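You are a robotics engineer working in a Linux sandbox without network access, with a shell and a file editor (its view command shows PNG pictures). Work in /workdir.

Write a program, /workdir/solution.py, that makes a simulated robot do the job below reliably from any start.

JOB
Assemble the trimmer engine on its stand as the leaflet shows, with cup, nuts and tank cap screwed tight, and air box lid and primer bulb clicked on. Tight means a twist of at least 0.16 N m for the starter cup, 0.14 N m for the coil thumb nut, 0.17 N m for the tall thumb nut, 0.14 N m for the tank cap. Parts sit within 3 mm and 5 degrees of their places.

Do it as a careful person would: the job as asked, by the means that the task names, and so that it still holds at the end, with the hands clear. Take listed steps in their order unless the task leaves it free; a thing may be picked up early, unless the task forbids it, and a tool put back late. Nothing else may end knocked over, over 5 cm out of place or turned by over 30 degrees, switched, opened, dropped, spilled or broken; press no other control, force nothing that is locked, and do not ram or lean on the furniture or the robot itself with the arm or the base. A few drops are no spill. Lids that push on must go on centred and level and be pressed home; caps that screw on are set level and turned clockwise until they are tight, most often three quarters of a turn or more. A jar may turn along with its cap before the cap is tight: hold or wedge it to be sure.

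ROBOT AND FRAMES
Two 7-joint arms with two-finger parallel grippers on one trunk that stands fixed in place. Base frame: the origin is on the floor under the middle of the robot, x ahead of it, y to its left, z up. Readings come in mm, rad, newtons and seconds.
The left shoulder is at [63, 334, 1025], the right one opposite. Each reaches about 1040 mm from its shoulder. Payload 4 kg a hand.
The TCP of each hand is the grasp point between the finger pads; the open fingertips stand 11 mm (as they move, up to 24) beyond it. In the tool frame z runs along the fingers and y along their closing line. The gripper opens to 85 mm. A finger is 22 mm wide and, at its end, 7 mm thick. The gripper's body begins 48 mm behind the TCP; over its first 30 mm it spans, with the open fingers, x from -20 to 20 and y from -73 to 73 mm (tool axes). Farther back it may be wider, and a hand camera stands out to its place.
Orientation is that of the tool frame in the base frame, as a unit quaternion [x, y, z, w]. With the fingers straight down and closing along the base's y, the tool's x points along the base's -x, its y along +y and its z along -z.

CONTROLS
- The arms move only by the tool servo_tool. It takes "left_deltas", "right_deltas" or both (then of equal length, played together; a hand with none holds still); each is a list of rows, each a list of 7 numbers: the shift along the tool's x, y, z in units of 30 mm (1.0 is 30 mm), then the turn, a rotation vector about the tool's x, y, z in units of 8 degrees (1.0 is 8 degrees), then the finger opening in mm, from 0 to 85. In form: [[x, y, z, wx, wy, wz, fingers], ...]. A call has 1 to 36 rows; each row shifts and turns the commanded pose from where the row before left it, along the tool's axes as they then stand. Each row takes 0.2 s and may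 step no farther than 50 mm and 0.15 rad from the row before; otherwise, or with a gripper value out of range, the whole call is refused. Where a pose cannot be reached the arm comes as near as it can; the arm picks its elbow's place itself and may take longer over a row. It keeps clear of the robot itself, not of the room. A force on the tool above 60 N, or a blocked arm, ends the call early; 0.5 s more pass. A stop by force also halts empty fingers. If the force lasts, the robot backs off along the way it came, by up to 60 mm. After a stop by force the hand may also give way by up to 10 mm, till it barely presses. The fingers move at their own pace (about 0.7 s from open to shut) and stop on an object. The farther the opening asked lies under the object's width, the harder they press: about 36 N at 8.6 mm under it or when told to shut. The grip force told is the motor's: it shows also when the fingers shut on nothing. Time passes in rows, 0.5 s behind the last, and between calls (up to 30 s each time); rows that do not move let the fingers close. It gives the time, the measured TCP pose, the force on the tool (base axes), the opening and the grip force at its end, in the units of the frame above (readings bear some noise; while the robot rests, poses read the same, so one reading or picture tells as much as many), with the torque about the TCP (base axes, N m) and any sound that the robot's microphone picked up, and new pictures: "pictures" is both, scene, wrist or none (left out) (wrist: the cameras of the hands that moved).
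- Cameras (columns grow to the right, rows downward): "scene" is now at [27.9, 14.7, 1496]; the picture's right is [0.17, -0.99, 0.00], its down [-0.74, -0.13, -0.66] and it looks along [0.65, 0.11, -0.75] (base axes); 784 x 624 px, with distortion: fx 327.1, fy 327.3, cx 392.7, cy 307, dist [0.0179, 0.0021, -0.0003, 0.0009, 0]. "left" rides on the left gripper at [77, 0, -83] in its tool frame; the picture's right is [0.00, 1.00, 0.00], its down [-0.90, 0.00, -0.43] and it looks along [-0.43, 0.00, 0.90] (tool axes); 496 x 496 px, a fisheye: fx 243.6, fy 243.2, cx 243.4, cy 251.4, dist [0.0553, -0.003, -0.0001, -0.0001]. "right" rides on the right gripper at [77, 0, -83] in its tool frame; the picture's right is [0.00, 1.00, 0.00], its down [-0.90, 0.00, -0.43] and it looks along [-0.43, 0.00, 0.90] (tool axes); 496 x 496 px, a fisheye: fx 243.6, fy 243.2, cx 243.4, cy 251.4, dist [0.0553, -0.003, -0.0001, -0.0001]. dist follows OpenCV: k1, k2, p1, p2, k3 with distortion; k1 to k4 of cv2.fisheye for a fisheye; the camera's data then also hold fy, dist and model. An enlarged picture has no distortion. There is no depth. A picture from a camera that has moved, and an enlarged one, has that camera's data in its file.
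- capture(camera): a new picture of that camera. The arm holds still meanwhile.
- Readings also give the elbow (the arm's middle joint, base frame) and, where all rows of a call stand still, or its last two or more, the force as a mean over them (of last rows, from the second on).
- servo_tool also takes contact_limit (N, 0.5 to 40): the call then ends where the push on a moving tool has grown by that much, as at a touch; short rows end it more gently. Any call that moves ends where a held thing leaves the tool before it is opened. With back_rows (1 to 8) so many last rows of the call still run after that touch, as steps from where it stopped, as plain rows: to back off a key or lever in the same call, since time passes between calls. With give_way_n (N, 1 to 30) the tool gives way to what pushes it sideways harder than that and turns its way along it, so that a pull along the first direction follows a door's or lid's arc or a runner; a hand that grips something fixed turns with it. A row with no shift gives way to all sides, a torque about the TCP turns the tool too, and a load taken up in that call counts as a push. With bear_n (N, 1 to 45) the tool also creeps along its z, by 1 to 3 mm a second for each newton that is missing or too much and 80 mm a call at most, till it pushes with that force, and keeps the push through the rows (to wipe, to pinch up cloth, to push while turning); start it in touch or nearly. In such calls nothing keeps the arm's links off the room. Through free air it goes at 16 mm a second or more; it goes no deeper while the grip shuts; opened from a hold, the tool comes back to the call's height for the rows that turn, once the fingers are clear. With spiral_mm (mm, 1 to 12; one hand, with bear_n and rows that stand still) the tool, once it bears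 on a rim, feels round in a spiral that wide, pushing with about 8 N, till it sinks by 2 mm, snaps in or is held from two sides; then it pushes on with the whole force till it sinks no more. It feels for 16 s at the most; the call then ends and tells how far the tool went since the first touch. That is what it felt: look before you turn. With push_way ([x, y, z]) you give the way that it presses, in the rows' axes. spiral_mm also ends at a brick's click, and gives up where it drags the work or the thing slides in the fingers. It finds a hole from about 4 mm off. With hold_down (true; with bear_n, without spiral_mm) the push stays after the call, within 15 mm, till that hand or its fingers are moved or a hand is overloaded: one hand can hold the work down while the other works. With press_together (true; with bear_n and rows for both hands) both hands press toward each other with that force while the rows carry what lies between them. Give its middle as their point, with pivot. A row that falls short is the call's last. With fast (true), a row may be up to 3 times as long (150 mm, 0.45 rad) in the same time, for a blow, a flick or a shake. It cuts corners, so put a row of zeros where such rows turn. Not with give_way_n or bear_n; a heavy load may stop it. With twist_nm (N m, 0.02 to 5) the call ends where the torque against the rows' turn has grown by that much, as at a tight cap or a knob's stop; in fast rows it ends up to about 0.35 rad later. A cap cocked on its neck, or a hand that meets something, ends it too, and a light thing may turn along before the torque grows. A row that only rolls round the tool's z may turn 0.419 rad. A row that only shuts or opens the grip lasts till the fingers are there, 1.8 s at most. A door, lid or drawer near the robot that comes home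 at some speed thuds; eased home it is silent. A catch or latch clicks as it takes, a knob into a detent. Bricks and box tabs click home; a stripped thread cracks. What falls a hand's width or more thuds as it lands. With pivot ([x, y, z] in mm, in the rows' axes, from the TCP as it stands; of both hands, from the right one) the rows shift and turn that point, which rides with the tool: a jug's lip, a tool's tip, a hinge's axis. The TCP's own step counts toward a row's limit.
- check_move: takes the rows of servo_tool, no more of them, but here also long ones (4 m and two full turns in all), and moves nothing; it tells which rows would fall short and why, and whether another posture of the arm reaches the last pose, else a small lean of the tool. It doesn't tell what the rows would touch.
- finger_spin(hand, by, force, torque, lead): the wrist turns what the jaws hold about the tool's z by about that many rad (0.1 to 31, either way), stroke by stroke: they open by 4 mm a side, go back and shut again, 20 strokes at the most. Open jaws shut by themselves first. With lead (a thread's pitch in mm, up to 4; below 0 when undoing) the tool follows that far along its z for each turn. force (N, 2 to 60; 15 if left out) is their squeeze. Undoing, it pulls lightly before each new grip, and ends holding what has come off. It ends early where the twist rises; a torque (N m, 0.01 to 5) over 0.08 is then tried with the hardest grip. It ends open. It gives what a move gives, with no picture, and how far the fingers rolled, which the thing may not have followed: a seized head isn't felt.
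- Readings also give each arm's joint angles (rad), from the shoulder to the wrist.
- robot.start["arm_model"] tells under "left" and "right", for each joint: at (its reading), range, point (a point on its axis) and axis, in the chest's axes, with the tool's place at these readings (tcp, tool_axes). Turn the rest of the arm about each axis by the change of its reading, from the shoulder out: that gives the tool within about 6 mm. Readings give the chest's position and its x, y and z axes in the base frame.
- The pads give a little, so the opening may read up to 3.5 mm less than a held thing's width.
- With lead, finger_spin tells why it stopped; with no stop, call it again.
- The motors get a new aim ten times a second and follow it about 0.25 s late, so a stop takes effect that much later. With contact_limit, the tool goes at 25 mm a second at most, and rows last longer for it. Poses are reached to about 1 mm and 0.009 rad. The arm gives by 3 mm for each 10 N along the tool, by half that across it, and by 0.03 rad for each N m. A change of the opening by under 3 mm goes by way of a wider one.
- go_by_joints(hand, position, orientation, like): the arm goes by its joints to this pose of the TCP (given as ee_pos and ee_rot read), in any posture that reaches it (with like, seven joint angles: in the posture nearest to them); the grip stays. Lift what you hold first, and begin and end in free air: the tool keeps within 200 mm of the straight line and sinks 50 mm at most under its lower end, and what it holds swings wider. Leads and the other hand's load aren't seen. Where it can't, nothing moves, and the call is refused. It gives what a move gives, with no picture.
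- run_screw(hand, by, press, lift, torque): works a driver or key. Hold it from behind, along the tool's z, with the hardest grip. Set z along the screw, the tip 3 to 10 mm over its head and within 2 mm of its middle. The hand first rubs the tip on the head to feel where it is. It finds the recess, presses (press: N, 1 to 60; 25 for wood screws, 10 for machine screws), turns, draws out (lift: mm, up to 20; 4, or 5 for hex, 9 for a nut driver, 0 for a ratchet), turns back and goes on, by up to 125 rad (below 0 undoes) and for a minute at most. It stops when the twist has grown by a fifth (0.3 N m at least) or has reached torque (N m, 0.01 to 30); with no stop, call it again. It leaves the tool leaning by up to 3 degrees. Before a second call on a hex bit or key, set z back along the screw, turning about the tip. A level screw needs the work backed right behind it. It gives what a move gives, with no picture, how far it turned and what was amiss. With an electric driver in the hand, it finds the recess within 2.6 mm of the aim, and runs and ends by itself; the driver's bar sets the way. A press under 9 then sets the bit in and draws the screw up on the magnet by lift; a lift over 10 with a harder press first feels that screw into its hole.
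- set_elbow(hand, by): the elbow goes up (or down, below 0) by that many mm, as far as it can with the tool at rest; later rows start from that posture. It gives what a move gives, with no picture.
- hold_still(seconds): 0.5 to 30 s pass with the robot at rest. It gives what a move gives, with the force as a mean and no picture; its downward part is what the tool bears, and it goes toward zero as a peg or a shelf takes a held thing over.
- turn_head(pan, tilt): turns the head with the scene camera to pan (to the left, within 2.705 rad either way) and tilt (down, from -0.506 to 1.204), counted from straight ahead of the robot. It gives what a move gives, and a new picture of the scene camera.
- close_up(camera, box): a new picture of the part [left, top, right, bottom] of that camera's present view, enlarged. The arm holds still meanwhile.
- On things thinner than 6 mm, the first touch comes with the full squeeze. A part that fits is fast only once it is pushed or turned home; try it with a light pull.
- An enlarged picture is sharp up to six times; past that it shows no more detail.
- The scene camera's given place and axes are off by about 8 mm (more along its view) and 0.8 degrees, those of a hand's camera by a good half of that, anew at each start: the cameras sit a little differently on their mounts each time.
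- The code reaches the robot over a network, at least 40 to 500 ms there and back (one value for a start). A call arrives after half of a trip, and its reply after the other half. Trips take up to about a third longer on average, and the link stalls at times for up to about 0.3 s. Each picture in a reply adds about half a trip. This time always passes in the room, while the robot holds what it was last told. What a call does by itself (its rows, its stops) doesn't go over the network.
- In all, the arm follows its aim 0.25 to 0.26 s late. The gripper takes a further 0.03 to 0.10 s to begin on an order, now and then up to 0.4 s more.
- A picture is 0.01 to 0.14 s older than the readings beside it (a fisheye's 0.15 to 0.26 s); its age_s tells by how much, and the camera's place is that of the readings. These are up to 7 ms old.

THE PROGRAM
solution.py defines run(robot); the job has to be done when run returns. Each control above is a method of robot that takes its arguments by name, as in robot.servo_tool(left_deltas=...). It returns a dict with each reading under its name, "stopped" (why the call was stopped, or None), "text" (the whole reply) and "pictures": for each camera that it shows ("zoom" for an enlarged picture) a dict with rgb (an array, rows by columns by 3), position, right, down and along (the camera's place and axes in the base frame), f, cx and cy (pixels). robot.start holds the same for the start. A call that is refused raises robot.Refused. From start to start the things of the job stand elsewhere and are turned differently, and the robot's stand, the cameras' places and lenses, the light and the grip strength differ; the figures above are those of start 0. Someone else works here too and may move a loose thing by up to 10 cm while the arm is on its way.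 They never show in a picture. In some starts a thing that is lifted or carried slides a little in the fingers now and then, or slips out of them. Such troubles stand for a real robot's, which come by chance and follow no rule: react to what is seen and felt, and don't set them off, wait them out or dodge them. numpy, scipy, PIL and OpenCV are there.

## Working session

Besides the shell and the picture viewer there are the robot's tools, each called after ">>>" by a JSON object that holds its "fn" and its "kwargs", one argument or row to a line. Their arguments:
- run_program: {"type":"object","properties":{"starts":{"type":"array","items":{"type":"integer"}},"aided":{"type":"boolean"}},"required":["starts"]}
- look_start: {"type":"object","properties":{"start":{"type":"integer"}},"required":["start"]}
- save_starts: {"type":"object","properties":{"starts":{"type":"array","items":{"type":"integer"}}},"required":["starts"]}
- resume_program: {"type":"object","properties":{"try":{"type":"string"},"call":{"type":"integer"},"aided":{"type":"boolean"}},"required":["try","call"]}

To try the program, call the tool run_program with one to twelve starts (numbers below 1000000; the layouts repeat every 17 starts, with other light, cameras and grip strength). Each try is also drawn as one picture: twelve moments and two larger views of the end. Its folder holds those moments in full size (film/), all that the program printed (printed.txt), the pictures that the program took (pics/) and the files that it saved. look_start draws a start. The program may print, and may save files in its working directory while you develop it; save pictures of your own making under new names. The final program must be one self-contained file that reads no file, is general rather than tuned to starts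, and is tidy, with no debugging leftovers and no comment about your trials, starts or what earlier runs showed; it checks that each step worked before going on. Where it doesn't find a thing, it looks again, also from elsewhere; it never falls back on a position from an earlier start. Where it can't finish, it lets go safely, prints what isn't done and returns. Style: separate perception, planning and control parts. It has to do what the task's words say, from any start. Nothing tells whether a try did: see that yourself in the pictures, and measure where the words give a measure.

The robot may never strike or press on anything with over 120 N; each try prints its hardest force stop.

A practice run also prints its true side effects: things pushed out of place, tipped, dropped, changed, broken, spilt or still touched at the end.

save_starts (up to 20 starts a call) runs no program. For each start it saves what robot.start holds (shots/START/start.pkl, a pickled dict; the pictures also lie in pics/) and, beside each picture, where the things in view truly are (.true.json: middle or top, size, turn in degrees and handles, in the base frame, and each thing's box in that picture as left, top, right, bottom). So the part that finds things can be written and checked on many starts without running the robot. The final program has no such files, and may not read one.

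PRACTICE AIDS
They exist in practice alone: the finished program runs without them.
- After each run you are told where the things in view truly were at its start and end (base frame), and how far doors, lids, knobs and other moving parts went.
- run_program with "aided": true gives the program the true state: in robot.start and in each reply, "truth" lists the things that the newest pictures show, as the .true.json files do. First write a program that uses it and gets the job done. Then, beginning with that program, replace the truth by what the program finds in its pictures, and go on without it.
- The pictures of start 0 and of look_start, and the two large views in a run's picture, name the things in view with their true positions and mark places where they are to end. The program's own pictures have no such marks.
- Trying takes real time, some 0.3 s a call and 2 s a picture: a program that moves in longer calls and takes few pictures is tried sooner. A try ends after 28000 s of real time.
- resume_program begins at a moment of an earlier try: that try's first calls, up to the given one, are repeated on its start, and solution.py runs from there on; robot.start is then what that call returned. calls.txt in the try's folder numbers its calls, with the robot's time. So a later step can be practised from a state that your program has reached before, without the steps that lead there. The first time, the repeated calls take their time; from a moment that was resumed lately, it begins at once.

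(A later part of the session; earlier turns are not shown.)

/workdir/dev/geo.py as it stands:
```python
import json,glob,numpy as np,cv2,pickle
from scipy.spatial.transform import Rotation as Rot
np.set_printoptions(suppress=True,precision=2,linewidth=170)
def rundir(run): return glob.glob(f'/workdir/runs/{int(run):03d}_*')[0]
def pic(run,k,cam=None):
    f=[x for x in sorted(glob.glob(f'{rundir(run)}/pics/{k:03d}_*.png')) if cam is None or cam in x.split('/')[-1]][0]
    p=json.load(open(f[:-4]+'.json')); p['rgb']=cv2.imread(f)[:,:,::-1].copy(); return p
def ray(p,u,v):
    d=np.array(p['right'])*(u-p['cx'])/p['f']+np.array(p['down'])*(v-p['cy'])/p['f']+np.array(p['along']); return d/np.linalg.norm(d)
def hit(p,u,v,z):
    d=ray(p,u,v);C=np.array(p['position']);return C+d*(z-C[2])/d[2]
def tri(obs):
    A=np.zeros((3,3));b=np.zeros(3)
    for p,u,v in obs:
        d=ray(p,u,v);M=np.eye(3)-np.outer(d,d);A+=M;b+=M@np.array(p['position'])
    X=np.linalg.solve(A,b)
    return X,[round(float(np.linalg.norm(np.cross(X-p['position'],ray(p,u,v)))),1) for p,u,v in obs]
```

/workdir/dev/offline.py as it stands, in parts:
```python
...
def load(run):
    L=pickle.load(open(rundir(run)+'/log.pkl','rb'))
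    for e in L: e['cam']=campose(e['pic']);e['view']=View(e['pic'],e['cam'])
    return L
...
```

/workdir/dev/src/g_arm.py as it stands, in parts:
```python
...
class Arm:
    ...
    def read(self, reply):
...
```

>>> {"fn": "run_program", "kwargs": {
  "starts": [3,4,5,6,7,8,9]
}}

```text
start 3: the program ran to its end; ended at 58 s after 26 calls; force stops 0; side effects: none; picture: runs/011_start3/film.png
truly, at the start (base frame, mm): finned flywheel middle [590.0, 325.0, 754.0], turned -73.0 degrees; coil spacer middle [593.0, 41.0, 745.0], turned -92.0 degrees; coil spacer middle [532.0, 83.0, 745.0], turned -123.0 degrees; ignition coil middle [591.0, -81.0, 749.0], turned -66.0 degrees; fan cover middle [765.0, 373.0, 771.0], turned -100.0 degrees; pull starter middle [782.0, -146.0, 756.0], turned -92.0 degrees; pleated filter middle [671.0, -130.0, 749.0], turned -92.0 degrees; tank mount middle [608.0, 466.0, 749.0], turned -77.0 degrees; tank mount middle [540.0, 470.0, 749.0], turned -81.0 degrees; fuel tank middle [817.0, 549.0, 773.0], turned -91.0 degrees; starter cup middle [581.0, 222.0, 748.0], turned -78.0 degrees; coil thumb nut middle [601.0, 87.0, 751.0], turned -116.0 degrees; coil thumb nut middle [534.0, 30.0, 751.0], turned -60.0 degrees; tall thumb nut middle [747.0, -259.0, 752.0], turned -58.0 degrees; tall thumb nut middle [735.0, -345.0, 752.0], turned -117.0 degrees; air box lid middle [644.0, -229.0, 750.0], turned -89.0 degrees
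truly, at the end (base frame, mm): finned flywheel middle [590.0, 325.0, 754.0], turned -73.0 degrees; coil spacer middle [593.0, 41.0, 745.0], turned -92.0 degrees; coil spacer middle [532.0, 83.0, 745.0], turned -123.0 degrees; ignition coil middle [591.0, -81.0, 749.0], turned -66.0 degrees; fan cover middle [765.0, 373.0, 771.0], turned -100.0 degrees; pull starter middle [782.0, -146.0, 756.0], turned -92.0 degrees; pleated filter middle [671.0, -130.0, 749.0], turned -92.0 degrees; tank mount middle [608.0, 466.0, 749.0], turned -77.0 degrees; tank mount middle [540.0, 470.0, 749.0], turned -81.0 degrees; fuel tank middle [817.0, 549.0, 773.0], turned -91.0 degrees; starter cup middle [581.0, 222.0, 748.0], turned -78.0 degrees; coil thumb nut middle [601.0, 87.0, 751.0], turned -116.0 degrees; coil thumb nut middle [534.0, 30.0, 751.0], turned -60.0 degrees; tall thumb nut middle [747.0, -259.0, 752.0], turned -58.0 degrees; tall thumb nut middle [735.0, -345.0, 752.0], turned -117.0 degrees; air box lid middle [644.0, -229.0, 750.0], turned -89.0 degrees
stand [690. 106. 740.] -1 323 241
short left 0 3.4248362150099907

start 4: the program ran to its end; ended at 62 s after 26 calls; force stops 0; side effects: none; picture: runs/011_start4/film.png
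truly, at the start (base frame, mm): finned flywheel middle [586.0, 338.0, 754.0], turned -85.0 degrees; coil spacer middle [617.0, 71.0, 745.0], turned -74.0 degrees; coil spacer middle [569.0, 130.0, 745.0], turned -73.0 degrees; ignition coil middle [589.0, -105.0, 749.0], turned -94.0 degrees; fan cover middle [755.0, 346.0, 771.0], turned -66.0 degrees; pull starter middle [857.0, -134.0, 756.0], turned -73.0 degrees; pleated filter middle [664.0, -113.0, 749.0], turned -78.0 degrees; tank mount middle [617.0, 425.0, 749.0], turned -98.0 degrees; tank mount middle [534.0, 536.0, 749.0], turned -78.0 degrees; fuel tank middle [829.0, 519.0, 773.0], turned -114.0 degrees; starter cup middle [578.0, 210.0, 748.0], turned -97.0 degrees; coil thumb nut middle [619.0, 143.0, 751.0], turned -112.0 degrees; coil thumb nut middle [559.0, 22.0, 751.0], turned -104.0 degrees; tall thumb nut middle [670.0, -258.0, 752.0], turned -112.0 degrees; tall thumb nut middle [782.0, -270.0, 752.0], turned -110.0 degrees; air box lid middle [650.0, -192.0, 750.0], turned -102.0 degrees
truly, at the end (base frame, mm): finned flywheel middle [586.0, 338.0, 754.0], turned -85.0 degrees; coil spacer middle [617.0, 71.0, 745.0], turned -74.0 degrees; coil spacer middle [569.0, 130.0, 745.0], turned -73.0 degrees; ignition coil middle [589.0, -105.0, 749.0], turned -94.0 degrees; fan cover middle [755.0, 346.0, 771.0], turned -66.0 degrees; pull starter middle [857.0, -134.0, 756.0], turned -73.0 degrees; pleated filter middle [664.0, -113.0, 749.0], turned -78.0 degrees; tank mount middle [617.0, 425.0, 749.0], turned -98.0 degrees; tank mount middle [534.0, 536.0, 749.0], turned -78.0 degrees; fuel tank middle [829.0, 519.0, 773.0], turned -114.0 degrees; starter cup middle [578.0, 210.0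, 748.0], turned -97.0 degrees; coil thumb nut middle [619.0, 143.0, 751.0], turned -112.0 degrees; coil thumb nut middle [559.0, 22.0, 751.0], turned -104.0 degrees; tall thumb nut middle [670.0, -258.0, 752.0], turned -112.0 degrees; tall thumb nut middle [782.0, -270.0, 752.0], turned -110.0 degrees; air box lid middle [650.0, -192.0, 750.0], turned -102.0 degrees
stand [694. 101. 740.] 0 244 323

start 5: the program ran to its end; ended at 62 s after 26 calls; force stops 0; side effects: none; picture: runs/011_start5/film.png
truly, at the start (base frame, mm): finned flywheel middle [573.0, 345.0, 754.0], turned -94.0 degrees; coil spacer middle [600.0, 258.0, 745.0], turned -56.0 degrees; coil spacer middle [607.0, -9.0, 745.0], turned -97.0 degrees; ignition coil middle [579.0, -98.0, 749.0], turned -85.0 degrees; fan cover middle [747.0, 350.0, 771.0], turned -93.0 degrees; pull starter middle [861.0, -146.0, 756.0], turned -89.0 degrees; pleated filter middle [730.0, -94.0, 749.0], turned -85.0 degrees; tank mount middle [539.0, 429.0, 749.0], turned -111.0 degrees; tank mount middle [624.0, 557.0, 749.0], turned -96.0 degrees; fuel tank middle [745.0, 496.0, 773.0], turned -77.0 degrees; starter cup middle [538.0, 250.0, 748.0], turned -88.0 degrees; coil thumb nut middle [612.0, 116.0, 751.0], turned -115.0 degrees; coil thumb nut middle [522.0, 118.0, 751.0], turned -74.0 degrees; tall thumb nut middle [764.0, -228.0, 752.0], turned -84.0 degrees; tall thumb nut middle [919.0, -284.0, 752.0], turned -115.0 degrees; air box lid middle [636.0, -203.0, 750.0], turned -102.0 degrees
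truly, at the end (base frame, mm): finned flywheel middle [573.0, 345.0, 754.0], turned -94.0 degrees; coil spacer middle [600.0, 258.0, 745.0], turned -56.0 degrees; coil spacer middle [607.0, -9.0, 745.0], turned -97.0 degrees; ignition coil middle [579.0, -98.0, 749.0], turned -85.0 degrees; fan cover middle [747.0, 350.0, 771.0], turned -93.0 degrees; pull starter middle [861.0, -146.0, 756.0], turned -89.0 degrees; pleated filter middle [730.0, -94.0, 749.0], turned -85.0 degrees; tank mount middle [539.0, 429.0, 749.0], turned -111.0 degrees; tank mount middle [624.0, 557.0, 749.0], turned -96.0 degrees; fuel tank middle [745.0, 496.0, 773.0], turned -77.0 degrees; starter cup middle [538.0, 250.0, 748.0], turned -88.0 degrees; coil thumb nut middle [612.0, 116.0, 751.0], turned -115.0 degrees; coil thumb nut middle [522.0, 118.0, 751.0], turned -74.0 degrees; tall thumb nut middle [764.0, -228.0, 752.0], turned -84.0 degrees; tall thumb nut middle [919.0, -284.0, 752.0], turned -115.0 degrees; air box lid middle [636.0, -203.0, 750.0], turned -102.0 degrees
stand [679. 124. 740.] 2 237 319
short right 0 3.5676167313386964

start 6: the program ran to its end; ended at 64 s after 26 calls; force stops 0; side effects: none; picture: runs/011_start6/film.png
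truly, at the start (base frame, mm): finned flywheel middle [579.0, 346.0, 754.0], turned -107.0 degrees; coil spacer middle [610.0, 48.0, 745.0], turned -114.0 degrees; coil spacer middle [546.0, 91.0, 745.0], turned -78.0 degrees; ignition coil middle [571.0, -88.0, 749.0], turned -102.0 degrees; fan cover middle [766.0, 357.0, 771.0], turned -72.0 degrees; pull starter middle [820.0, -161.0, 756.0], turned -74.0 degrees; pleated filter middle [703.0, -88.0, 749.0], turned -89.0 degrees; tank mount middle [640.0, 432.0, 749.0], turned -84.0 degrees; tank mount middle [526.0, 478.0, 749.0], turned -86.0 degrees; fuel tank middle [862.0, 539.0, 773.0], turned -115.0 degrees; starter cup middle [569.0, 231.0, 748.0], turned -93.0 degrees; coil thumb nut middle [549.0, 28.0, 751.0], turned -93.0 degrees; coil thumb nut middle [599.0, -8.0, 751.0], turned -95.0 degrees; tall thumb nut middle [709.0, -270.0, 752.0], turned -99.0 degrees; tall thumb nut middle [776.0, -294.0, 752.0], turned -91.0 degrees; air box lid middle [636.0, -254.0, 750.0], turned -85.0 degrees
truly, at the end (base frame, mm): finned flywheel middle [579.0, 346.0, 754.0], turned -107.0 degrees; coil spacer middle [610.0, 48.0, 745.0], turned -114.0 degrees; coil spacer middle [546.0, 91.0, 745.0], turned -78.0 degrees; ignition coil middle [571.0, -88.0, 749.0], turned -102.0 degrees; fan cover middle [766.0, 357.0, 771.0], turned -72.0 degrees; pull starter middle [820.0, -161.0, 756.0], turned -74.0 degrees; pleated filter middle [703.0, -88.0, 749.0], turned -89.0 degrees; tank mount middle [640.0, 432.0, 749.0], turned -84.0 degrees; tank mount middle [526.0, 478.0, 749.0], turned -86.0 degrees; fuel tank middle [862.0, 539.0, 773.0], turned -115.0 degrees; starter cup middle [569.0, 231.0, 748.0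], turned -93.0 degrees; coil thumb nut middle [549.0, 28.0, 751.0], turned -93.0 degrees; coil thumb nut middle [599.0, -8.0, 751.0], turned -95.0 degrees; tall thumb nut middle [709.0, -270.0, 752.0], turned -99.0 degrees; tall thumb nut middle [776.0, -294.0, 752.0], turned -91.0 degrees; air box lid middle [636.0, -254.0, 750.0], turned -85.0 degrees
stand [689. 105. 740.] 0 316 235
short left 0 3.970960973032353
short left -45 5.4389594134589005
short left 45 3.4960361165672964
short right 0 3.09838656297594

start 7: the program ran to its end; ended at 58 s after 26 calls; force stops 0; side effects: none; picture: runs/011_start7/film.png
truly, at the start (base frame, mm): finned flywheel middle [601.0, 343.0, 754.0], turned -124.0 degrees; coil spacer middle [618.0, 59.0, 745.0], turned -56.0 degrees; coil spacer middle [573.0, 70.0, 745.0], turned -61.0 degrees; ignition coil middle [561.0, -79.0, 749.0], turned -66.0 degrees; fan cover middle [765.0, 340.0, 771.0], turned -94.0 degrees; pull starter middle [870.0, -149.0, 756.0], turned -82.0 degrees; pleated filter middle [651.0, -156.0, 749.0], turned -116.0 degrees; tank mount middle [612.0, 481.0, 749.0], turned -73.0 degrees; tank mount middle [545.0, 476.0, 749.0], turned -87.0 degrees; fuel tank middle [899.0, 517.0, 773.0], turned -62.0 degrees; starter cup middle [531.0, 234.0, 748.0], turned -80.0 degrees; coil thumb nut middle [547.0, 32.0, 751.0], turned -89.0 degrees; coil thumb nut middle [520.0, 115.0, 751.0], turned -75.0 degrees; tall thumb nut middle [758.0, -213.0, 752.0], turned -97.0 degrees; tall thumb nut middle [696.0, -336.0, 752.0], turned -115.0 degrees; air box lid middle [684.0, -239.0, 750.0], turned -96.0 degrees
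truly, at the end (base frame, mm): finned flywheel middle [601.0, 343.0, 754.0], turned -124.0 degrees; coil spacer middle [618.0, 59.0, 745.0], turned -56.0 degrees; coil spacer middle [573.0, 70.0, 745.0], turned -61.0 degrees; ignition coil middle [561.0, -79.0, 749.0], turned -66.0 degrees; fan cover middle [765.0, 340.0, 771.0], turned -94.0 degrees; pull starter middle [870.0, -149.0, 756.0], turned -82.0 degrees; pleated filter middle [651.0, -156.0, 749.0], turned -116.0 degrees; tank mount middle [612.0, 481.0, 749.0], turned -73.0 degrees; tank mount middle [545.0, 476.0, 749.0], turned -87.0 degrees; fuel tank middle [899.0, 517.0, 773.0], turned -62.0 degrees; starter cup middle [531.0, 234.0, 748.0], turned -80.0 degrees; coil thumb nut middle [547.0, 32.0, 751.0], turned -89.0 degrees; coil thumb nut middle [520.0, 115.0, 751.0], turned -75.0 degrees; tall thumb nut middle [758.0, -213.0, 752.0], turned -97.0 degrees; tall thumb nut middle [696.0, -336.0, 752.0], turned -115.0 degrees; air box lid middle [684.0, -239.0, 750.0], turned -96.0 degrees
stand [668. 104. 740.] 0 236 320
short left 0 3.1648832353287872
short left 45 3.8625433488794783
short right 0 3.4064441649541486
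short right -45 4.128688409800985

start 8: the program ran to its end; ended at 56 s after 26 calls; force stops 0; side effects: none; picture: runs/011_start8/film.png
truly, at the start (base frame, mm): finned flywheel middle [570.0, 332.0, 754.0], turned -77.0 degrees; coil spacer middle [598.0, 167.0, 745.0], turned -82.0 degrees; coil spacer middle [558.0, -1.0, 745.0], turned -104.0 degrees; ignition coil middle [541.0, -115.0, 749.0], turned -70.0 degrees; fan cover middle [737.0, 358.0, 771.0], turned -97.0 degrees; pull starter middle [790.0, -174.0, 756.0], turned -86.0 degrees; pleated filter middle [683.0, -164.0, 749.0], turned -79.0 degrees; tank mount middle [572.0, 428.0, 749.0], turned -97.0 degrees; tank mount middle [642.0, 569.0, 749.0], turned -59.0 degrees; fuel tank middle [758.0, 510.0, 773.0], turned -116.0 degrees; starter cup middle [552.0, 228.0, 748.0], turned -78.0 degrees; coil thumb nut middle [609.0, -82.0, 751.0], turned -74.0 degrees; coil thumb nut middle [552.0, 42.0, 751.0], turned -65.0 degrees; tall thumb nut middle [744.0, -306.0, 752.0], turned -111.0 degrees; tall thumb nut middle [809.0, -333.0, 752.0], turned -98.0 degrees; air box lid middle [628.0, -246.0, 750.0], turned -118.0 degrees
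truly, at the end (base frame, mm): finned flywheel middle [570.0, 332.0, 754.0], turned -77.0 degrees; coil spacer middle [598.0, 167.0, 745.0], turned -82.0 degrees; coil spacer middle [558.0, -1.0, 745.0], turned -104.0 degrees; ignition coil middle [541.0, -115.0, 749.0], turned -70.0 degrees; fan cover middle [737.0, 358.0, 771.0], turned -97.0 degrees; pull starter middle [790.0, -174.0, 756.0], turned -86.0 degrees; pleated filter middle [683.0, -164.0, 749.0], turned -79.0 degrees; tank mount middle [572.0, 428.0, 749.0], turned -97.0 degrees; tank mount middle [642.0, 569.0, 749.0], turned -59.0 degrees; fuel tank middle [758.0, 510.0, 773.0], turned -116.0 degrees; starter cup middle [552.0, 228.0, 748.0], turned -78.0 degrees; coil thumb nut middle [609.0, -82.0, 751.0], turned -74.0 degrees; coil thumb nut middle [552.0, 42.0, 751.0], turned -65.0 degrees; tall thumb nut middle [744.0, -306.0, 752.0], turned -111.0 degrees; tall thumb nut middle [809.0, -333.0, 752.0], turned -98.0 degrees; air box lid middle [628.0, -246.0, 750.0], turned -118.0 degrees
stand [701. 107. 740.] 1 242 319
short right 0 3.881538197152125

start 9: the program ran to its end; ended at 60 s after 26 calls; force stops 0; side effects: none; picture: runs/011_start9/film.png
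truly, at the start (base frame, mm): finned flywheel middle [565.0, 354.0, 754.0], turned -80.0 degrees; coil spacer middle [514.0, 125.0, 745.0], turned -114.0 degrees; coil spacer middle [603.0, 98.0, 745.0], turned -68.0 degrees; ignition coil middle [576.0, -87.0, 749.0], turned -67.0 degrees; fan cover middle [739.0, 339.0, 771.0], turned -102.0 degrees; pull starter middle [784.0, -187.0, 756.0], turned -103.0 degrees; pleated filter middle [668.0, -105.0, 749.0], turned -83.0 degrees; tank mount middle [567.0, 443.0, 749.0], turned -58.0 degrees; tank mount middle [638.0, 577.0, 749.0], turned -67.0 degrees; fuel tank middle [746.0, 549.0, 773.0], turned -102.0 degrees; starter cup middle [591.0, 229.0, 748.0], turned -122.0 degrees; coil thumb nut middle [618.0, 49.0, 751.0], turned -70.0 degrees; coil thumb nut middle [520.0, 10.0, 751.0], turned -63.0 degrees; tall thumb nut middle [715.0, -340.0, 752.0], turned -112.0 degrees; tall thumb nut middle [940.0, -182.0, 752.0], turned -76.0 degrees; air box lid middle [650.0, -192.0, 750.0], turned -98.0 degrees
truly, at the end (base frame, mm): finned flywheel middle [565.0, 354.0, 754.0], turned -80.0 degrees; coil spacer middle [514.0, 125.0, 745.0], turned -114.0 degrees; coil spacer middle [603.0, 98.0, 745.0], turned -68.0 degrees; ignition coil middle [576.0, -87.0, 749.0], turned -67.0 degrees; fan cover middle [739.0, 339.0, 771.0], turned -102.0 degrees; pull starter middle [784.0, -187.0, 756.0], turned -103.0 degrees; pleated filter middle [668.0, -105.0, 749.0], turned -83.0 degrees; tank mount middle [567.0, 443.0, 749.0], turned -58.0 degrees; tank mount middle [638.0, 577.0, 749.0], turned -67.0 degrees; fuel tank middle [746.0, 549.0, 773.0], turned -102.0 degrees; starter cup middle [591.0, 229.0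, 748.0], turned -122.0 degrees; coil thumb nut middle [618.0, 49.0, 751.0], turned -70.0 degrees; coil thumb nut middle [520.0, 10.0, 751.0], turned -63.0 degrees; tall thumb nut middle [715.0, -340.0, 752.0], turned -112.0 degrees; tall thumb nut middle [940.0, -182.0, 752.0], turned -76.0 degrees; air box lid middle [650.0, -192.0, 750.0], turned -98.0 degrees
stand [697. 101. 740.] 0 243 322
short right 0 5.308158569120573
```

>>> {"fn": "run_program", "kwargs": {
  "starts": [10,11,12,13,14,15,16]
}}

```text
start 10: the program ran to its end; ended at 61 s after 26 calls; force stops 0; side effects: none; picture: runs/012_start10/film.png
truly, at the start (base frame, mm): finned flywheel middle [568.0, 322.0, 754.0], turned -101.0 degrees; coil spacer middle [529.0, 171.0, 745.0], turned -102.0 degrees; coil spacer middle [596.0, 170.0, 745.0], turned -101.0 degrees; ignition coil middle [575.0, -107.0, 749.0], turned -104.0 degrees; fan cover middle [763.0, 370.0, 771.0], turned -94.0 degrees; pull starter middle [785.0, -171.0, 756.0], turned -102.0 degrees; pleated filter middle [661.0, -122.0, 749.0], turned -76.0 degrees; tank mount middle [619.0, 404.0, 749.0], turned -115.0 degrees; tank mount middle [522.0, 460.0, 749.0], turned -53.0 degrees; fuel tank middle [782.0, 535.0, 773.0], turned -119.0 degrees; starter cup middle [560.0, 224.0, 748.0], turned -103.0 degrees; coil thumb nut middle [520.0, 90.0, 751.0], turned -95.0 degrees; coil thumb nut middle [565.0, 14.0, 751.0], turned -104.0 degrees; tall thumb nut middle [629.0, -324.0, 752.0], turned -98.0 degrees; tall thumb nut middle [789.0, -349.0, 752.0], turned -77.0 degrees; air box lid middle [626.0, -235.0, 750.0], turned -113.0 degrees
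truly, at the end (base frame, mm): finned flywheel middle [568.0, 322.0, 754.0], turned -101.0 degrees; coil spacer middle [529.0, 171.0, 745.0], turned -102.0 degrees; coil spacer middle [596.0, 170.0, 745.0], turned -101.0 degrees; ignition coil middle [575.0, -107.0, 749.0], turned -104.0 degrees; fan cover middle [763.0, 370.0, 771.0], turned -94.0 degrees; pull starter middle [785.0, -171.0, 756.0], turned -102.0 degrees; pleated filter middle [661.0, -122.0, 749.0], turned -76.0 degrees; tank mount middle [619.0, 404.0, 749.0], turned -115.0 degrees; tank mount middle [522.0, 460.0, 749.0], turned -53.0 degrees; fuel tank middle [782.0, 535.0, 773.0], turned -119.0 degrees; starter cup middle [560.0, 224.0, 748.0], turned -103.0 degrees; coil thumb nut middle [520.0, 90.0, 751.0], turned -95.0 degrees; coil thumb nut middle [565.0, 14.0, 751.0], turned -104.0 degrees; tall thumb nut middle [629.0, -324.0, 752.0], turned -98.0 degrees; tall thumb nut middle [789.0, -349.0, 752.0], turned -77.0 degrees; air box lid middle [626.0, -235.0, 750.0], turned -113.0 degrees
stand [693.  83. 740.] 0 240 319
short left 0 4.336483035094801
short left 45 3.117104603999657
short right 0 4.679351016156117

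start 11: the program ran to its end; ended at 54 s after 26 calls; force stops 0; side effects: none; picture: runs/012_start11/film.png
truly, at the start (base frame, mm): finned flywheel middle [580.0, 328.0, 754.0], turned -76.0 degrees; coil spacer middle [557.0, 77.0, 745.0], turned -126.0 degrees; coil spacer middle [534.0, 25.0, 745.0], turned -113.0 degrees; ignition coil middle [560.0, -118.0, 749.0], turned -83.0 degrees; fan cover middle [756.0, 347.0, 771.0], turned -112.0 degrees; pull starter middle [794.0, -164.0, 756.0], turned -87.0 degrees; pleated filter middle [684.0, -154.0, 749.0], turned -79.0 degrees; tank mount middle [531.0, 431.0, 749.0], turned -117.0 degrees; tank mount middle [611.0, 462.0, 749.0], turned -127.0 degrees; fuel tank middle [762.0, 503.0, 773.0], turned -95.0 degrees; starter cup middle [534.0, 215.0, 748.0], turned -76.0 degrees; coil thumb nut middle [514.0, 157.0, 751.0], turned -92.0 degrees; coil thumb nut middle [608.0, 65.0, 751.0], turned -124.0 degrees; tall thumb nut middle [791.0, -344.0, 752.0], turned -97.0 degrees; tall thumb nut middle [715.0, -352.0, 752.0], turned -106.0 degrees; air box lid middle [656.0, -233.0, 750.0], turned -75.0 degrees
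truly, at the end (base frame, mm): finned flywheel middle [580.0, 328.0, 754.0], turned -76.0 degrees; coil spacer middle [557.0, 77.0, 745.0], turned -126.0 degrees; coil spacer middle [534.0, 25.0, 745.0], turned -113.0 degrees; ignition coil middle [560.0, -118.0, 749.0], turned -83.0 degrees; fan cover middle [756.0, 347.0, 771.0], turned -112.0 degrees; pull starter middle [794.0, -164.0, 756.0], turned -87.0 degrees; pleated filter middle [684.0, -154.0, 749.0], turned -79.0 degrees; tank mount middle [531.0, 431.0, 749.0], turned -117.0 degrees; tank mount middle [611.0, 462.0, 749.0], turned -127.0 degrees; fuel tank middle [762.0, 503.0, 773.0], turned -95.0 degrees; starter cup middle [534.0, 215.0, 748.0], turned -76.0 degrees; coil thumb nut middle [514.0, 157.0, 751.0], turned -92.0 degrees; coil thumb nut middle [608.0, 65.0, 751.0], turned -124.0 degrees; tall thumb nut middle [791.0, -344.0, 752.0], turned -97.0 degrees; tall thumb nut middle [715.0, -352.0, 752.0], turned -106.0 degrees; air box lid middle [656.0, -233.0, 750.0], turned -75.0 degrees
stand [695. 106. 740.] 0 240 321
short left 0 4.369243317470619

start 12: the program ran to its end; ended at 58 s after 26 calls; force stops 0; side effects: none; picture: runs/012_start12/film.png
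truly, at the start (base frame, mm): finned flywheel middle [557.0, 314.0, 754.0], turned -93.0 degrees; coil spacer middle [527.0, 132.0, 745.0], turned -73.0 degrees; coil spacer middle [542.0, 67.0, 745.0], turned -95.0 degrees; ignition coil middle [548.0, -143.0, 749.0], turned -67.0 degrees; fan cover middle [769.0, 344.0, 771.0], turned -85.0 degrees; pull starter middle [805.0, -165.0, 756.0], turned -104.0 degrees; pleated filter middle [554.0, 0.0, 749.0], turned -126.0 degrees; tank mount middle [568.0, 411.0, 749.0], turned -117.0 degrees; tank mount middle [573.0, 553.0, 749.0], turned -127.0 degrees; fuel tank middle [827.0, 512.0, 773.0], turned -97.0 degrees; starter cup middle [532.0, 218.0, 748.0], turned -102.0 degrees; coil thumb nut middle [619.0, -6.0, 751.0], turned -120.0 degrees; coil thumb nut middle [599.0, -70.0, 751.0], turned -102.0 degrees; tall thumb nut middle [709.0, -295.0, 752.0], turned -76.0 degrees; tall thumb nut middle [758.0, -324.0, 752.0], turned -83.0 degrees; air box lid middle [641.0, -221.0, 750.0], turned -78.0 degrees
truly, at the end (base frame, mm): finned flywheel middle [557.0, 314.0, 754.0], turned -93.0 degrees; coil spacer middle [527.0, 132.0, 745.0], turned -73.0 degrees; coil spacer middle [542.0, 67.0, 745.0], turned -95.0 degrees; ignition coil middle [548.0, -143.0, 749.0], turned -67.0 degrees; fan cover middle [769.0, 344.0, 771.0], turned -85.0 degrees; pull starter middle [805.0, -165.0, 756.0], turned -104.0 degrees; pleated filter middle [554.0, 0.0, 749.0], turned -126.0 degrees; tank mount middle [568.0, 411.0, 749.0], turned -117.0 degrees; tank mount middle [573.0, 553.0, 749.0], turned -127.0 degrees; fuel tank middle [827.0, 512.0, 773.0], turned -97.0 degrees; starter cup middle [532.0, 218.0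, 748.0], turned -102.0 degrees; coil thumb nut middle [619.0, -6.0, 751.0], turned -120.0 degrees; coil thumb nut middle [599.0, -70.0, 751.0], turned -102.0 degrees; tall thumb nut middle [709.0, -295.0, 752.0], turned -76.0 degrees; tall thumb nut middle [758.0, -324.0, 752.0], turned -83.0 degrees; air box lid middle [641.0, -221.0, 750.0], turned -78.0 degrees
stand [657.  95. 740.] -1 316 231

start 13: the program ran to its end; ended at 59 s after 26 calls; force stops 0; side effects: none; picture: runs/012_start13/film.png
truly, at the start (base frame, mm): finned flywheel middle [629.0, 360.0, 754.0], turned -93.0 degrees; coil spacer middle [617.0, 229.0, 745.0], turned -52.0 degrees; coil spacer middle [601.0, 157.0, 745.0], turned -59.0 degrees; ignition coil middle [576.0, -77.0, 749.0], turned -95.0 degrees; fan cover middle [766.0, 375.0, 771.0], turned -90.0 degrees; pull starter middle [847.0, -182.0, 756.0], turned -65.0 degrees; pleated filter middle [708.0, -85.0, 749.0], turned -64.0 degrees; tank mount middle [630.0, 435.0, 749.0], turned -72.0 degrees; tank mount middle [566.0, 501.0, 749.0], turned -96.0 degrees; fuel tank middle [746.0, 516.0, 773.0], turned -115.0 degrees; starter cup middle [530.0, 231.0, 748.0], turned -94.0 degrees; coil thumb nut middle [615.0, 39.0, 751.0], turned -90.0 degrees; coil thumb nut middle [578.0, 60.0, 751.0], turned -80.0 degrees; tall thumb nut middle [655.0, -324.0, 752.0], turned -97.0 degrees; tall thumb nut middle [803.0, -338.0, 752.0], turned -83.0 degrees; air box lid middle [703.0, -217.0, 750.0], turned -122.0 degrees
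truly, at the end (base frame, mm): finned flywheel middle [629.0, 360.0, 754.0], turned -93.0 degrees; coil spacer middle [617.0, 229.0, 745.0], turned -52.0 degrees; coil spacer middle [601.0, 157.0, 745.0], turned -59.0 degrees; ignition coil middle [576.0, -77.0, 749.0], turned -95.0 degrees; fan cover middle [766.0, 375.0, 771.0], turned -90.0 degrees; pull starter middle [847.0, -182.0, 756.0], turned -65.0 degrees; pleated filter middle [708.0, -85.0, 749.0], turned -64.0 degrees; tank mount middle [630.0, 435.0, 749.0], turned -72.0 degrees; tank mount middle [566.0, 501.0, 749.0], turned -96.0 degrees; fuel tank middle [746.0, 516.0, 773.0], turned -115.0 degrees; starter cup middle [530.0, 231.0, 748.0], turned -94.0 degrees; coil thumb nut middle [615.0, 39.0, 751.0], turned -90.0 degrees; coil thumb nut middle [578.0, 60.0, 751.0], turned -80.0 degrees; tall thumb nut middle [655.0, -324.0, 752.0], turned -97.0 degrees; tall thumb nut middle [803.0, -338.0, 752.0], turned -83.0 degrees; air box lid middle [703.0, -217.0, 750.0], turned -122.0 degrees
stand [713. 102. 740.] 0 243 321
short right 0 3.486496046581339

start 14: the program ran to its end; ended at 56 s after 26 calls; force stops 0; side effects: none; picture: runs/012_start14/film.png
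truly, at the start (base frame, mm): finned flywheel middle [610.0, 317.0, 754.0], turned -87.0 degrees; coil spacer middle [533.0, 190.0, 745.0], turned -114.0 degrees; coil spacer middle [562.0, 66.0, 745.0], turned -107.0 degrees; ignition coil middle [534.0, -118.0, 749.0], turned -70.0 degrees; fan cover middle [773.0, 323.0, 771.0], turned -84.0 degrees; pull starter middle [782.0, -169.0, 756.0], turned -100.0 degrees; pleated filter middle [654.0, -126.0, 749.0], turned -97.0 degrees; tank mount middle [661.0, 453.0, 749.0], turned -91.0 degrees; tank mount middle [601.0, 548.0, 749.0], turned -125.0 degrees; fuel tank middle [817.0, 540.0, 773.0], turned -112.0 degrees; starter cup middle [607.0, 226.0, 748.0], turned -79.0 degrees; coil thumb nut middle [615.0, 94.0, 751.0], turned -79.0 degrees; coil thumb nut middle [586.0, 3.0, 751.0], turned -55.0 degrees; tall thumb nut middle [669.0, -307.0, 752.0], turned -79.0 degrees; tall thumb nut middle [759.0, -350.0, 752.0], turned -59.0 degrees; air box lid middle [622.0, -203.0, 750.0], turned -106.0 degrees
truly, at the end (base frame, mm): finned flywheel middle [610.0, 317.0, 754.0], turned -87.0 degrees; coil spacer middle [533.0, 190.0, 745.0], turned -114.0 degrees; coil spacer middle [562.0, 66.0, 745.0], turned -107.0 degrees; ignition coil middle [534.0, -118.0, 749.0], turned -70.0 degrees; fan cover middle [773.0, 323.0, 771.0], turned -84.0 degrees; pull starter middle [782.0, -169.0, 756.0], turned -100.0 degrees; pleated filter middle [654.0, -126.0, 749.0], turned -97.0 degrees; tank mount middle [661.0, 453.0, 749.0], turned -91.0 degrees; tank mount middle [601.0, 548.0, 749.0], turned -125.0 degrees; fuel tank middle [817.0, 540.0, 773.0], turned -112.0 degrees; starter cup middle [607.0, 226.0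, 748.0], turned -79.0 degrees; coil thumb nut middle [615.0, 94.0, 751.0], turned -79.0 degrees; coil thumb nut middle [586.0, 3.0, 751.0], turned -55.0 degrees; tall thumb nut middle [669.0, -307.0, 752.0], turned -79.0 degrees; tall thumb nut middle [759.0, -350.0, 752.0], turned -59.0 degrees; air box lid middle [622.0, -203.0, 750.0], turned -106.0 degrees
stand [682. 111. 740.] 0 322 238
short right 0 3.5885834398072456

start 15: the program ran to its end; ended at 56 s after 26 calls; force stops 0; side effects: none; picture: runs/012_start15/film.png
truly, at the start (base frame, mm): finned flywheel middle [617.0, 363.0, 754.0], turned -89.0 degrees; coil spacer middle [618.0, 32.0, 745.0], turned -81.0 degrees; coil spacer middle [579.0, -22.0, 745.0], turned -56.0 degrees; ignition coil middle [542.0, -145.0, 749.0], turned -97.0 degrees; fan cover middle [762.0, 331.0, 771.0], turned -80.0 degrees; pull starter middle [807.0, -175.0, 756.0], turned -91.0 degrees; pleated filter middle [699.0, -98.0, 749.0], turned -85.0 degrees; tank mount middle [624.0, 473.0, 749.0], turned -115.0 degrees; tank mount middle [542.0, 499.0, 749.0], turned -94.0 degrees; fuel tank middle [847.0, 530.0, 773.0], turned -60.0 degrees; starter cup middle [554.0, 260.0, 748.0], turned -70.0 degrees; coil thumb nut middle [545.0, 62.0, 751.0], turned -71.0 degrees; coil thumb nut middle [518.0, 1.0, 751.0], turned -70.0 degrees; tall thumb nut middle [641.0, -335.0, 752.0], turned -116.0 degrees; tall thumb nut middle [738.0, -305.0, 752.0], turned -104.0 degrees; air box lid middle [642.0, -195.0, 750.0], turned -80.0 degrees
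truly, at the end (base frame, mm): finned flywheel middle [617.0, 363.0, 754.0], turned -89.0 degrees; coil spacer middle [618.0, 32.0, 745.0], turned -81.0 degrees; coil spacer middle [579.0, -22.0, 745.0], turned -56.0 degrees; ignition coil middle [542.0, -145.0, 749.0], turned -97.0 degrees; fan cover middle [762.0, 331.0, 771.0], turned -80.0 degrees; pull starter middle [807.0, -175.0, 756.0], turned -91.0 degrees; pleated filter middle [699.0, -98.0, 749.0], turned -85.0 degrees; tank mount middle [624.0, 473.0, 749.0], turned -115.0 degrees; tank mount middle [542.0, 499.0, 749.0], turned -94.0 degrees; fuel tank middle [847.0, 530.0, 773.0], turned -60.0 degrees; starter cup middle [554.0, 260.0, 748.0], turned -70.0 degrees; coil thumb nut middle [545.0, 62.0, 751.0], turned -71.0 degrees; coil thumb nut middle [518.0, 1.0, 751.0], turned -70.0 degrees; tall thumb nut middle [641.0, -335.0, 752.0], turned -116.0 degrees; tall thumb nut middle [738.0, -305.0, 752.0], turned -104.0 degrees; air box lid middle [642.0, -195.0, 750.0], turned -80.0 degrees
stand [685. 105. 740.] 0 236 317
short right 0 4.795739708951386

start 16: the program ran to its end; ended at 65 s after 26 calls; force stops 0; side effects: none; picture: runs/012_start16/film.png
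truly, at the start (base frame, mm): finned flywheel middle [575.0, 349.0, 754.0], turned -91.0 degrees; coil spacer middle [513.0, 95.0, 745.0], turned -75.0 degrees; coil spacer middle [595.0, 123.0, 745.0], turned -109.0 degrees; ignition coil middle [581.0, -98.0, 749.0], turned -83.0 degrees; fan cover middle [750.0, 361.0, 771.0], turned -103.0 degrees; pull starter middle [788.0, -133.0, 756.0], turned -94.0 degrees; pleated filter middle [658.0, -119.0, 749.0], turned -91.0 degrees; tank mount middle [552.0, 450.0, 749.0], turned -108.0 degrees; tank mount middle [635.0, 574.0, 749.0], turned -102.0 degrees; fuel tank middle [746.0, 555.0, 773.0], turned -105.0 degrees; starter cup middle [580.0, 231.0, 748.0], turned -100.0 degrees; coil thumb nut middle [596.0, 69.0, 751.0], turned -74.0 degrees; coil thumb nut middle [618.0, -1.0, 751.0], turned -103.0 degrees; tall thumb nut middle [713.0, -317.0, 752.0], turned -85.0 degrees; tall thumb nut middle [800.0, -294.0, 752.0], turned -128.0 degrees; air box lid middle [638.0, -194.0, 750.0], turned -71.0 degrees
truly, at the end (base frame, mm): finned flywheel middle [575.0, 349.0, 754.0], turned -91.0 degrees; coil spacer middle [513.0, 95.0, 745.0], turned -75.0 degrees; coil spacer middle [595.0, 123.0, 745.0], turned -109.0 degrees; ignition coil middle [581.0, -98.0, 749.0], turned -83.0 degrees; fan cover middle [750.0, 361.0, 771.0], turned -103.0 degrees; pull starter middle [788.0, -133.0, 756.0], turned -94.0 degrees; pleated filter middle [658.0, -119.0, 749.0], turned -91.0 degrees; tank mount middle [552.0, 450.0, 749.0], turned -108.0 degrees; tank mount middle [635.0, 574.0, 749.0], turned -102.0 degrees; fuel tank middle [746.0, 555.0, 773.0], turned -105.0 degrees; starter cup middle [580.0, 231.0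, 748.0], turned -100.0 degrees; coil thumb nut middle [596.0, 69.0, 751.0], turned -74.0 degrees; coil thumb nut middle [618.0, -1.0, 751.0], turned -103.0 degrees; tall thumb nut middle [713.0, -317.0, 752.0], turned -85.0 degrees; tall thumb nut middle [800.0, -294.0, 752.0], turned -128.0 degrees; air box lid middle [638.0, -194.0, 750.0], turned -71.0 degrees
stand [684.  98. 740.] -1 324 241
short right 0 3.0801873266987134
```

```bash
cd /workdir/dev; cat > survey.py <<'E'
import pickle,glob,json,numpy as np,cv2
def lib():
    ns={}
    src=''.join(open(f).read() for f in sorted(glob.glob('/workdir/dev/src/*.py')))
    open('/tmp/sol_lib.py','w').write(src)
    import importlib,sys
    sys.path.insert(0,'/tmp'); import sol_lib; return sol_lib
def log(s):
    d=[p for p in glob.glob(f'/workdir/runs/01[012]_start{s}')][0]
    return pickle.load(open(d+'/log.pkl','rb'))
def truth(s):
    f=glob.glob(f'/workdir/shots/{s}/pics/*scene.true.json')[0]
    return json.load(open(f))
def grid(imgs,out,cols,w=None):
    if w: imgs=[cv2.resize(i,(w,int(i.shape[0]*w/i.shape[1])),interpolation=cv2.INTER_AREA) for i in imgs]
    H=max(i.shape[0] for i in imgs);W=max(i.shape[1] for i in imgs)
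    rows=(len(imgs)+cols-1)//cols; o=np.zeros((rows*H,cols*W,3),np.uint8)
    for k,i in enumerate(imgs): o[k//cols*H:k//cols*H+i.shape[0],k%cols*W:k%cols*W+i.shape[1]]=i
    cv2.imwrite(out,o[...,::-1])
E
python3 -c "
from survey import *
L=[log(s) for s in range(17)]
print([l['scene'][k]['rgb'].shape for l in L[:1] for k in range(5)],[l['left'][k]['rgb'].shape for l in L[:1] for k in range(4)])
grid([l['scene'][0]['rgb'][130:-130] for l in L[:15]],'m.png',3,w=640)
print(str(truth(0))[:900])
"; cat offline.py
```

```text
[(630, 784, 3), (630, 784, 3), (630, 784, 3), (630, 784, 3), (630, 784, 3)] [(496, 496, 3), (496, 496, 3), (496, 496, 3), (496, 496, 3)]
{'time_s': 0.0, 'things': [{'name': 'finned flywheel', 'centre': [601.0, 340.0, 754.0], 'size': [88.0, 88.0, 29.0], 'yaw': -71.0, 'tilt': 0, 'foot_top_z': [740.0, 769.0], 'box': [307, 305, 338, 333]}, {'name': 'coil spacer', 'centre': [579.0, 146.0, 745.0], 'size': [14.0, 14.0, 10.0], 'yaw': -87.0, 'tilt': 0, 'foot_top_z': [740.0, 750.0], 'box': [383, 332, 388, 337]}, {'name': 'coil spacer', 'centre': [609.0, -23.0, 745.0], 'size': [14.0, 14.0, 10.0], 'yaw': -116.0, 'tilt': 0, 'foot_top_z': [740.0, 750.0], 'box': [443, 331, 448, 337]}, {'name': 'ignition coil', 'centre': [540.0, -74.0, 749.0], 'size': [70.0, 43.0, 19.0], 'yaw': -75.0, 'tilt': 0, 'foot_top_z': [740.0, 759.0], 'box': [449, 348, 476, 365]}, {'name': 'fan cover', 'centre': [770.0, 343.0, 771.0], 'size': [145.0, 147.0, 63.0], 'yaw': -95.0, 'tilt': 0, 'foot_top_z': [740.0, 803.0], 'box': [311, 254, 356, 298]}, {'name': 'pull s
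import sys,pickle,glob,json
sys.path.insert(0,'/workdir/dev')
from geo import rundir
from mont import mont
for f in ('a_geometry','c_view'): exec(open(f'/workdir/dev/src/{f}.py').read())
np.set_printoptions(suppress=True,precision=2,linewidth=170)
def campose(p):
    return frame(p['position'],Rotation.from_matrix(np.array([p['right'],p['down'],p['along']],float).T).as_matrix())
MOUNT=shift(77,0,-83)@turn('y',-25.5)@turn('z',90)
def toolpose(e):
    h=e['hand'];return frame(e['read'][h+'_ee_pos'],Rotation.from_quat(e['read'][h+'_ee_rot']).as_matrix())
def fingers(gap):
    tip=11+13*math.sqrt(max(0,1-(gap/85)**2))
    return Shape(*[Slab(22,9,1,tip-40,tip,at=(0,s*(gap/2+4))) for s in (1,-1)],*[Slab(40,45,1,-70,tip-36,at=(0,s*(gap/2+16))) for s in (1,-1)],Slab(70,100,5,-150,-52,at=(0,0)))
def visible(v,shape,pose,occ=()):
    eye=apply(inverse(pose),v.eye)
    P,T,ok=shape.contour(eye)
    W=apply(pose,P); ok=ok&v.shows(v.project(W))
    i=np.flatnonzero(ok); ok[i]=~shape.hides(P[i],eye)
    for s,p in occ:
        i=np.flatnonzero(ok); ok[i]=~s.hides(apply(inverse(p),W[i]),apply(inverse(p),v.eye),1.5)
    return W,T@pose[:3,:3].T,ok
def draw(v,items,occ=(),k=1,im=None):
    if im is None: im=cv2.resize(v.rgb[:,:,::-1],None,fx=k,fy=k,interpolation=cv2.INTER_CUBIC)
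    for shape,pose in items:
        W,T,ok=visible(v,shape,pose,occ)
        for u in v.project(W[ok]): cv2.circle(im,tuple(np.round(((u+0.5)*k-0.5)*16).astype(int)),16,(0,255,0),-1,cv2.LINE_AA,4)
    return im
def bundle(entries,build,par,free,reaches=(8,5,3,2,2),prior={},show=True,occ_of=None):
    """entries: dicts with view; build(par,entries)-> list of (camera pose, shape, pose) per entry"""
    par={k:np.atleast_1d(np.array(v,float)) for k,v in par.items()}
    def unpack(x):
        q=dict(par);i=0
        for k in free: n=len(par[k]);q[k]=x[i:i+n];i+=n
        return {k:(v if len(v)>1 else float(v[0])) for k,v in q.items()}
    x=np.concatenate([par[k] for k in free]); x0=x.copy()
    sig=np.concatenate([np.broadcast_to(prior.get(k,10.0),par[k].shape) for k in free])
    for reach in reaches:
        obs=[];built=build(unpack(x),entries)
        for e,(cam,shape,pose) in zip(entries,built):
            v=e['view'];v.pose=cam
            occ=[(fingers(e['read'][e['hand']+'_finger_gap']),toolpose(e))] if e['hand']!='scene' else []
            W,T,ok=visible(v,shape,pose,occ)
            i=np.flatnonzero(ok)
            if len(i)==0: obs.append(None);continue
            u=v.project(W[i]);n=v.normals(W[i],T[i]);off,st=v.edges_near(u,n,reach)
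            g=st>0; obs.append((i[g],(u+off[:,None]*n)[g],n[g],np.minimum(st[g]/10,1)**.5))
        for it in range(2):
            counts=[len(s.contour(apply(inverse(p),c[:3,3]))[0]) for c,s,p in build(unpack(x),entries)]
            if it and counts!=c0: break
            c0=counts
            def res(x,split=False):
                out=[]
                for e,o,c,(cam,shape,pose) in zip(entries,obs,c0,build(unpack(x),entries)):
                    if o is None: out.append(np.zeros(0));continue
                    P=shape.contour(apply(inverse(pose),cam[:3,3]))[0]
                    if len(P)!=c: return None
                    out.append(((e['view'].project(apply(pose,P[o[0]]),cam)-o[1])*o[2]).sum(1))
                return out if split else np.concatenate(out)
            r=res(x);w0=np.concatenate([o[3] for o in obs if o is not None])
            J=np.zeros((len(r),len(x)))
            for j in range(len(x)):
                for d in (1e-3,-1e-3):
                    y=x.copy();y[j]+=d;rj=res(y)
                    if rj is not None: J[:,j]=(rj-r)/d;break
            dx=np.zeros(len(x))
            for _ in range(8):
                w=w0/np.sqrt(1+((r+J@dx)/(0.3*reach))**2)
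                A=np.vstack([J*w[:,None],np.diag(1/sig)]);dx=np.linalg.lstsq(A,-np.r_[r*w,(x-x0)/sig],rcond=None)[0]
            rr=r+J@dx;x=x+dx
            break
    if show: print('n',len(rr),'median|r| %.3f'%np.median(np.abs(rr)),'p80 %.2f'%np.percentile(np.abs(rr),80))
    q=unpack(x)
    for e,(cam,shape,pose) in zip(entries,build(q,entries)): e['view'].pose=cam;e['item']=(shape,pose)
    return q
def load(run):
    L=pickle.load(open(rundir(run)+'/log.pkl','rb'))
    for e in L: e['cam']=campose(e['pic']);e['view']=View(e['pic'],e['cam'])
    return L
def ortho(v,pose,z,x0,x1,y0,y1,k):
    """top view: x up, y left"""
    X,Y=np.meshgrid(np.arange(x1,x0,-1/k),np.arange(y1,y0,-1/k),indexing='ij')
    u=v.project(apply(pose,np.dstack([X,Y,0*X+z]))).astype(np.float32)
    return cv2.remap(v.rgb[:,:,::-1],u[...,0],u[...,1],cv2.INTER_CUBIC)
```

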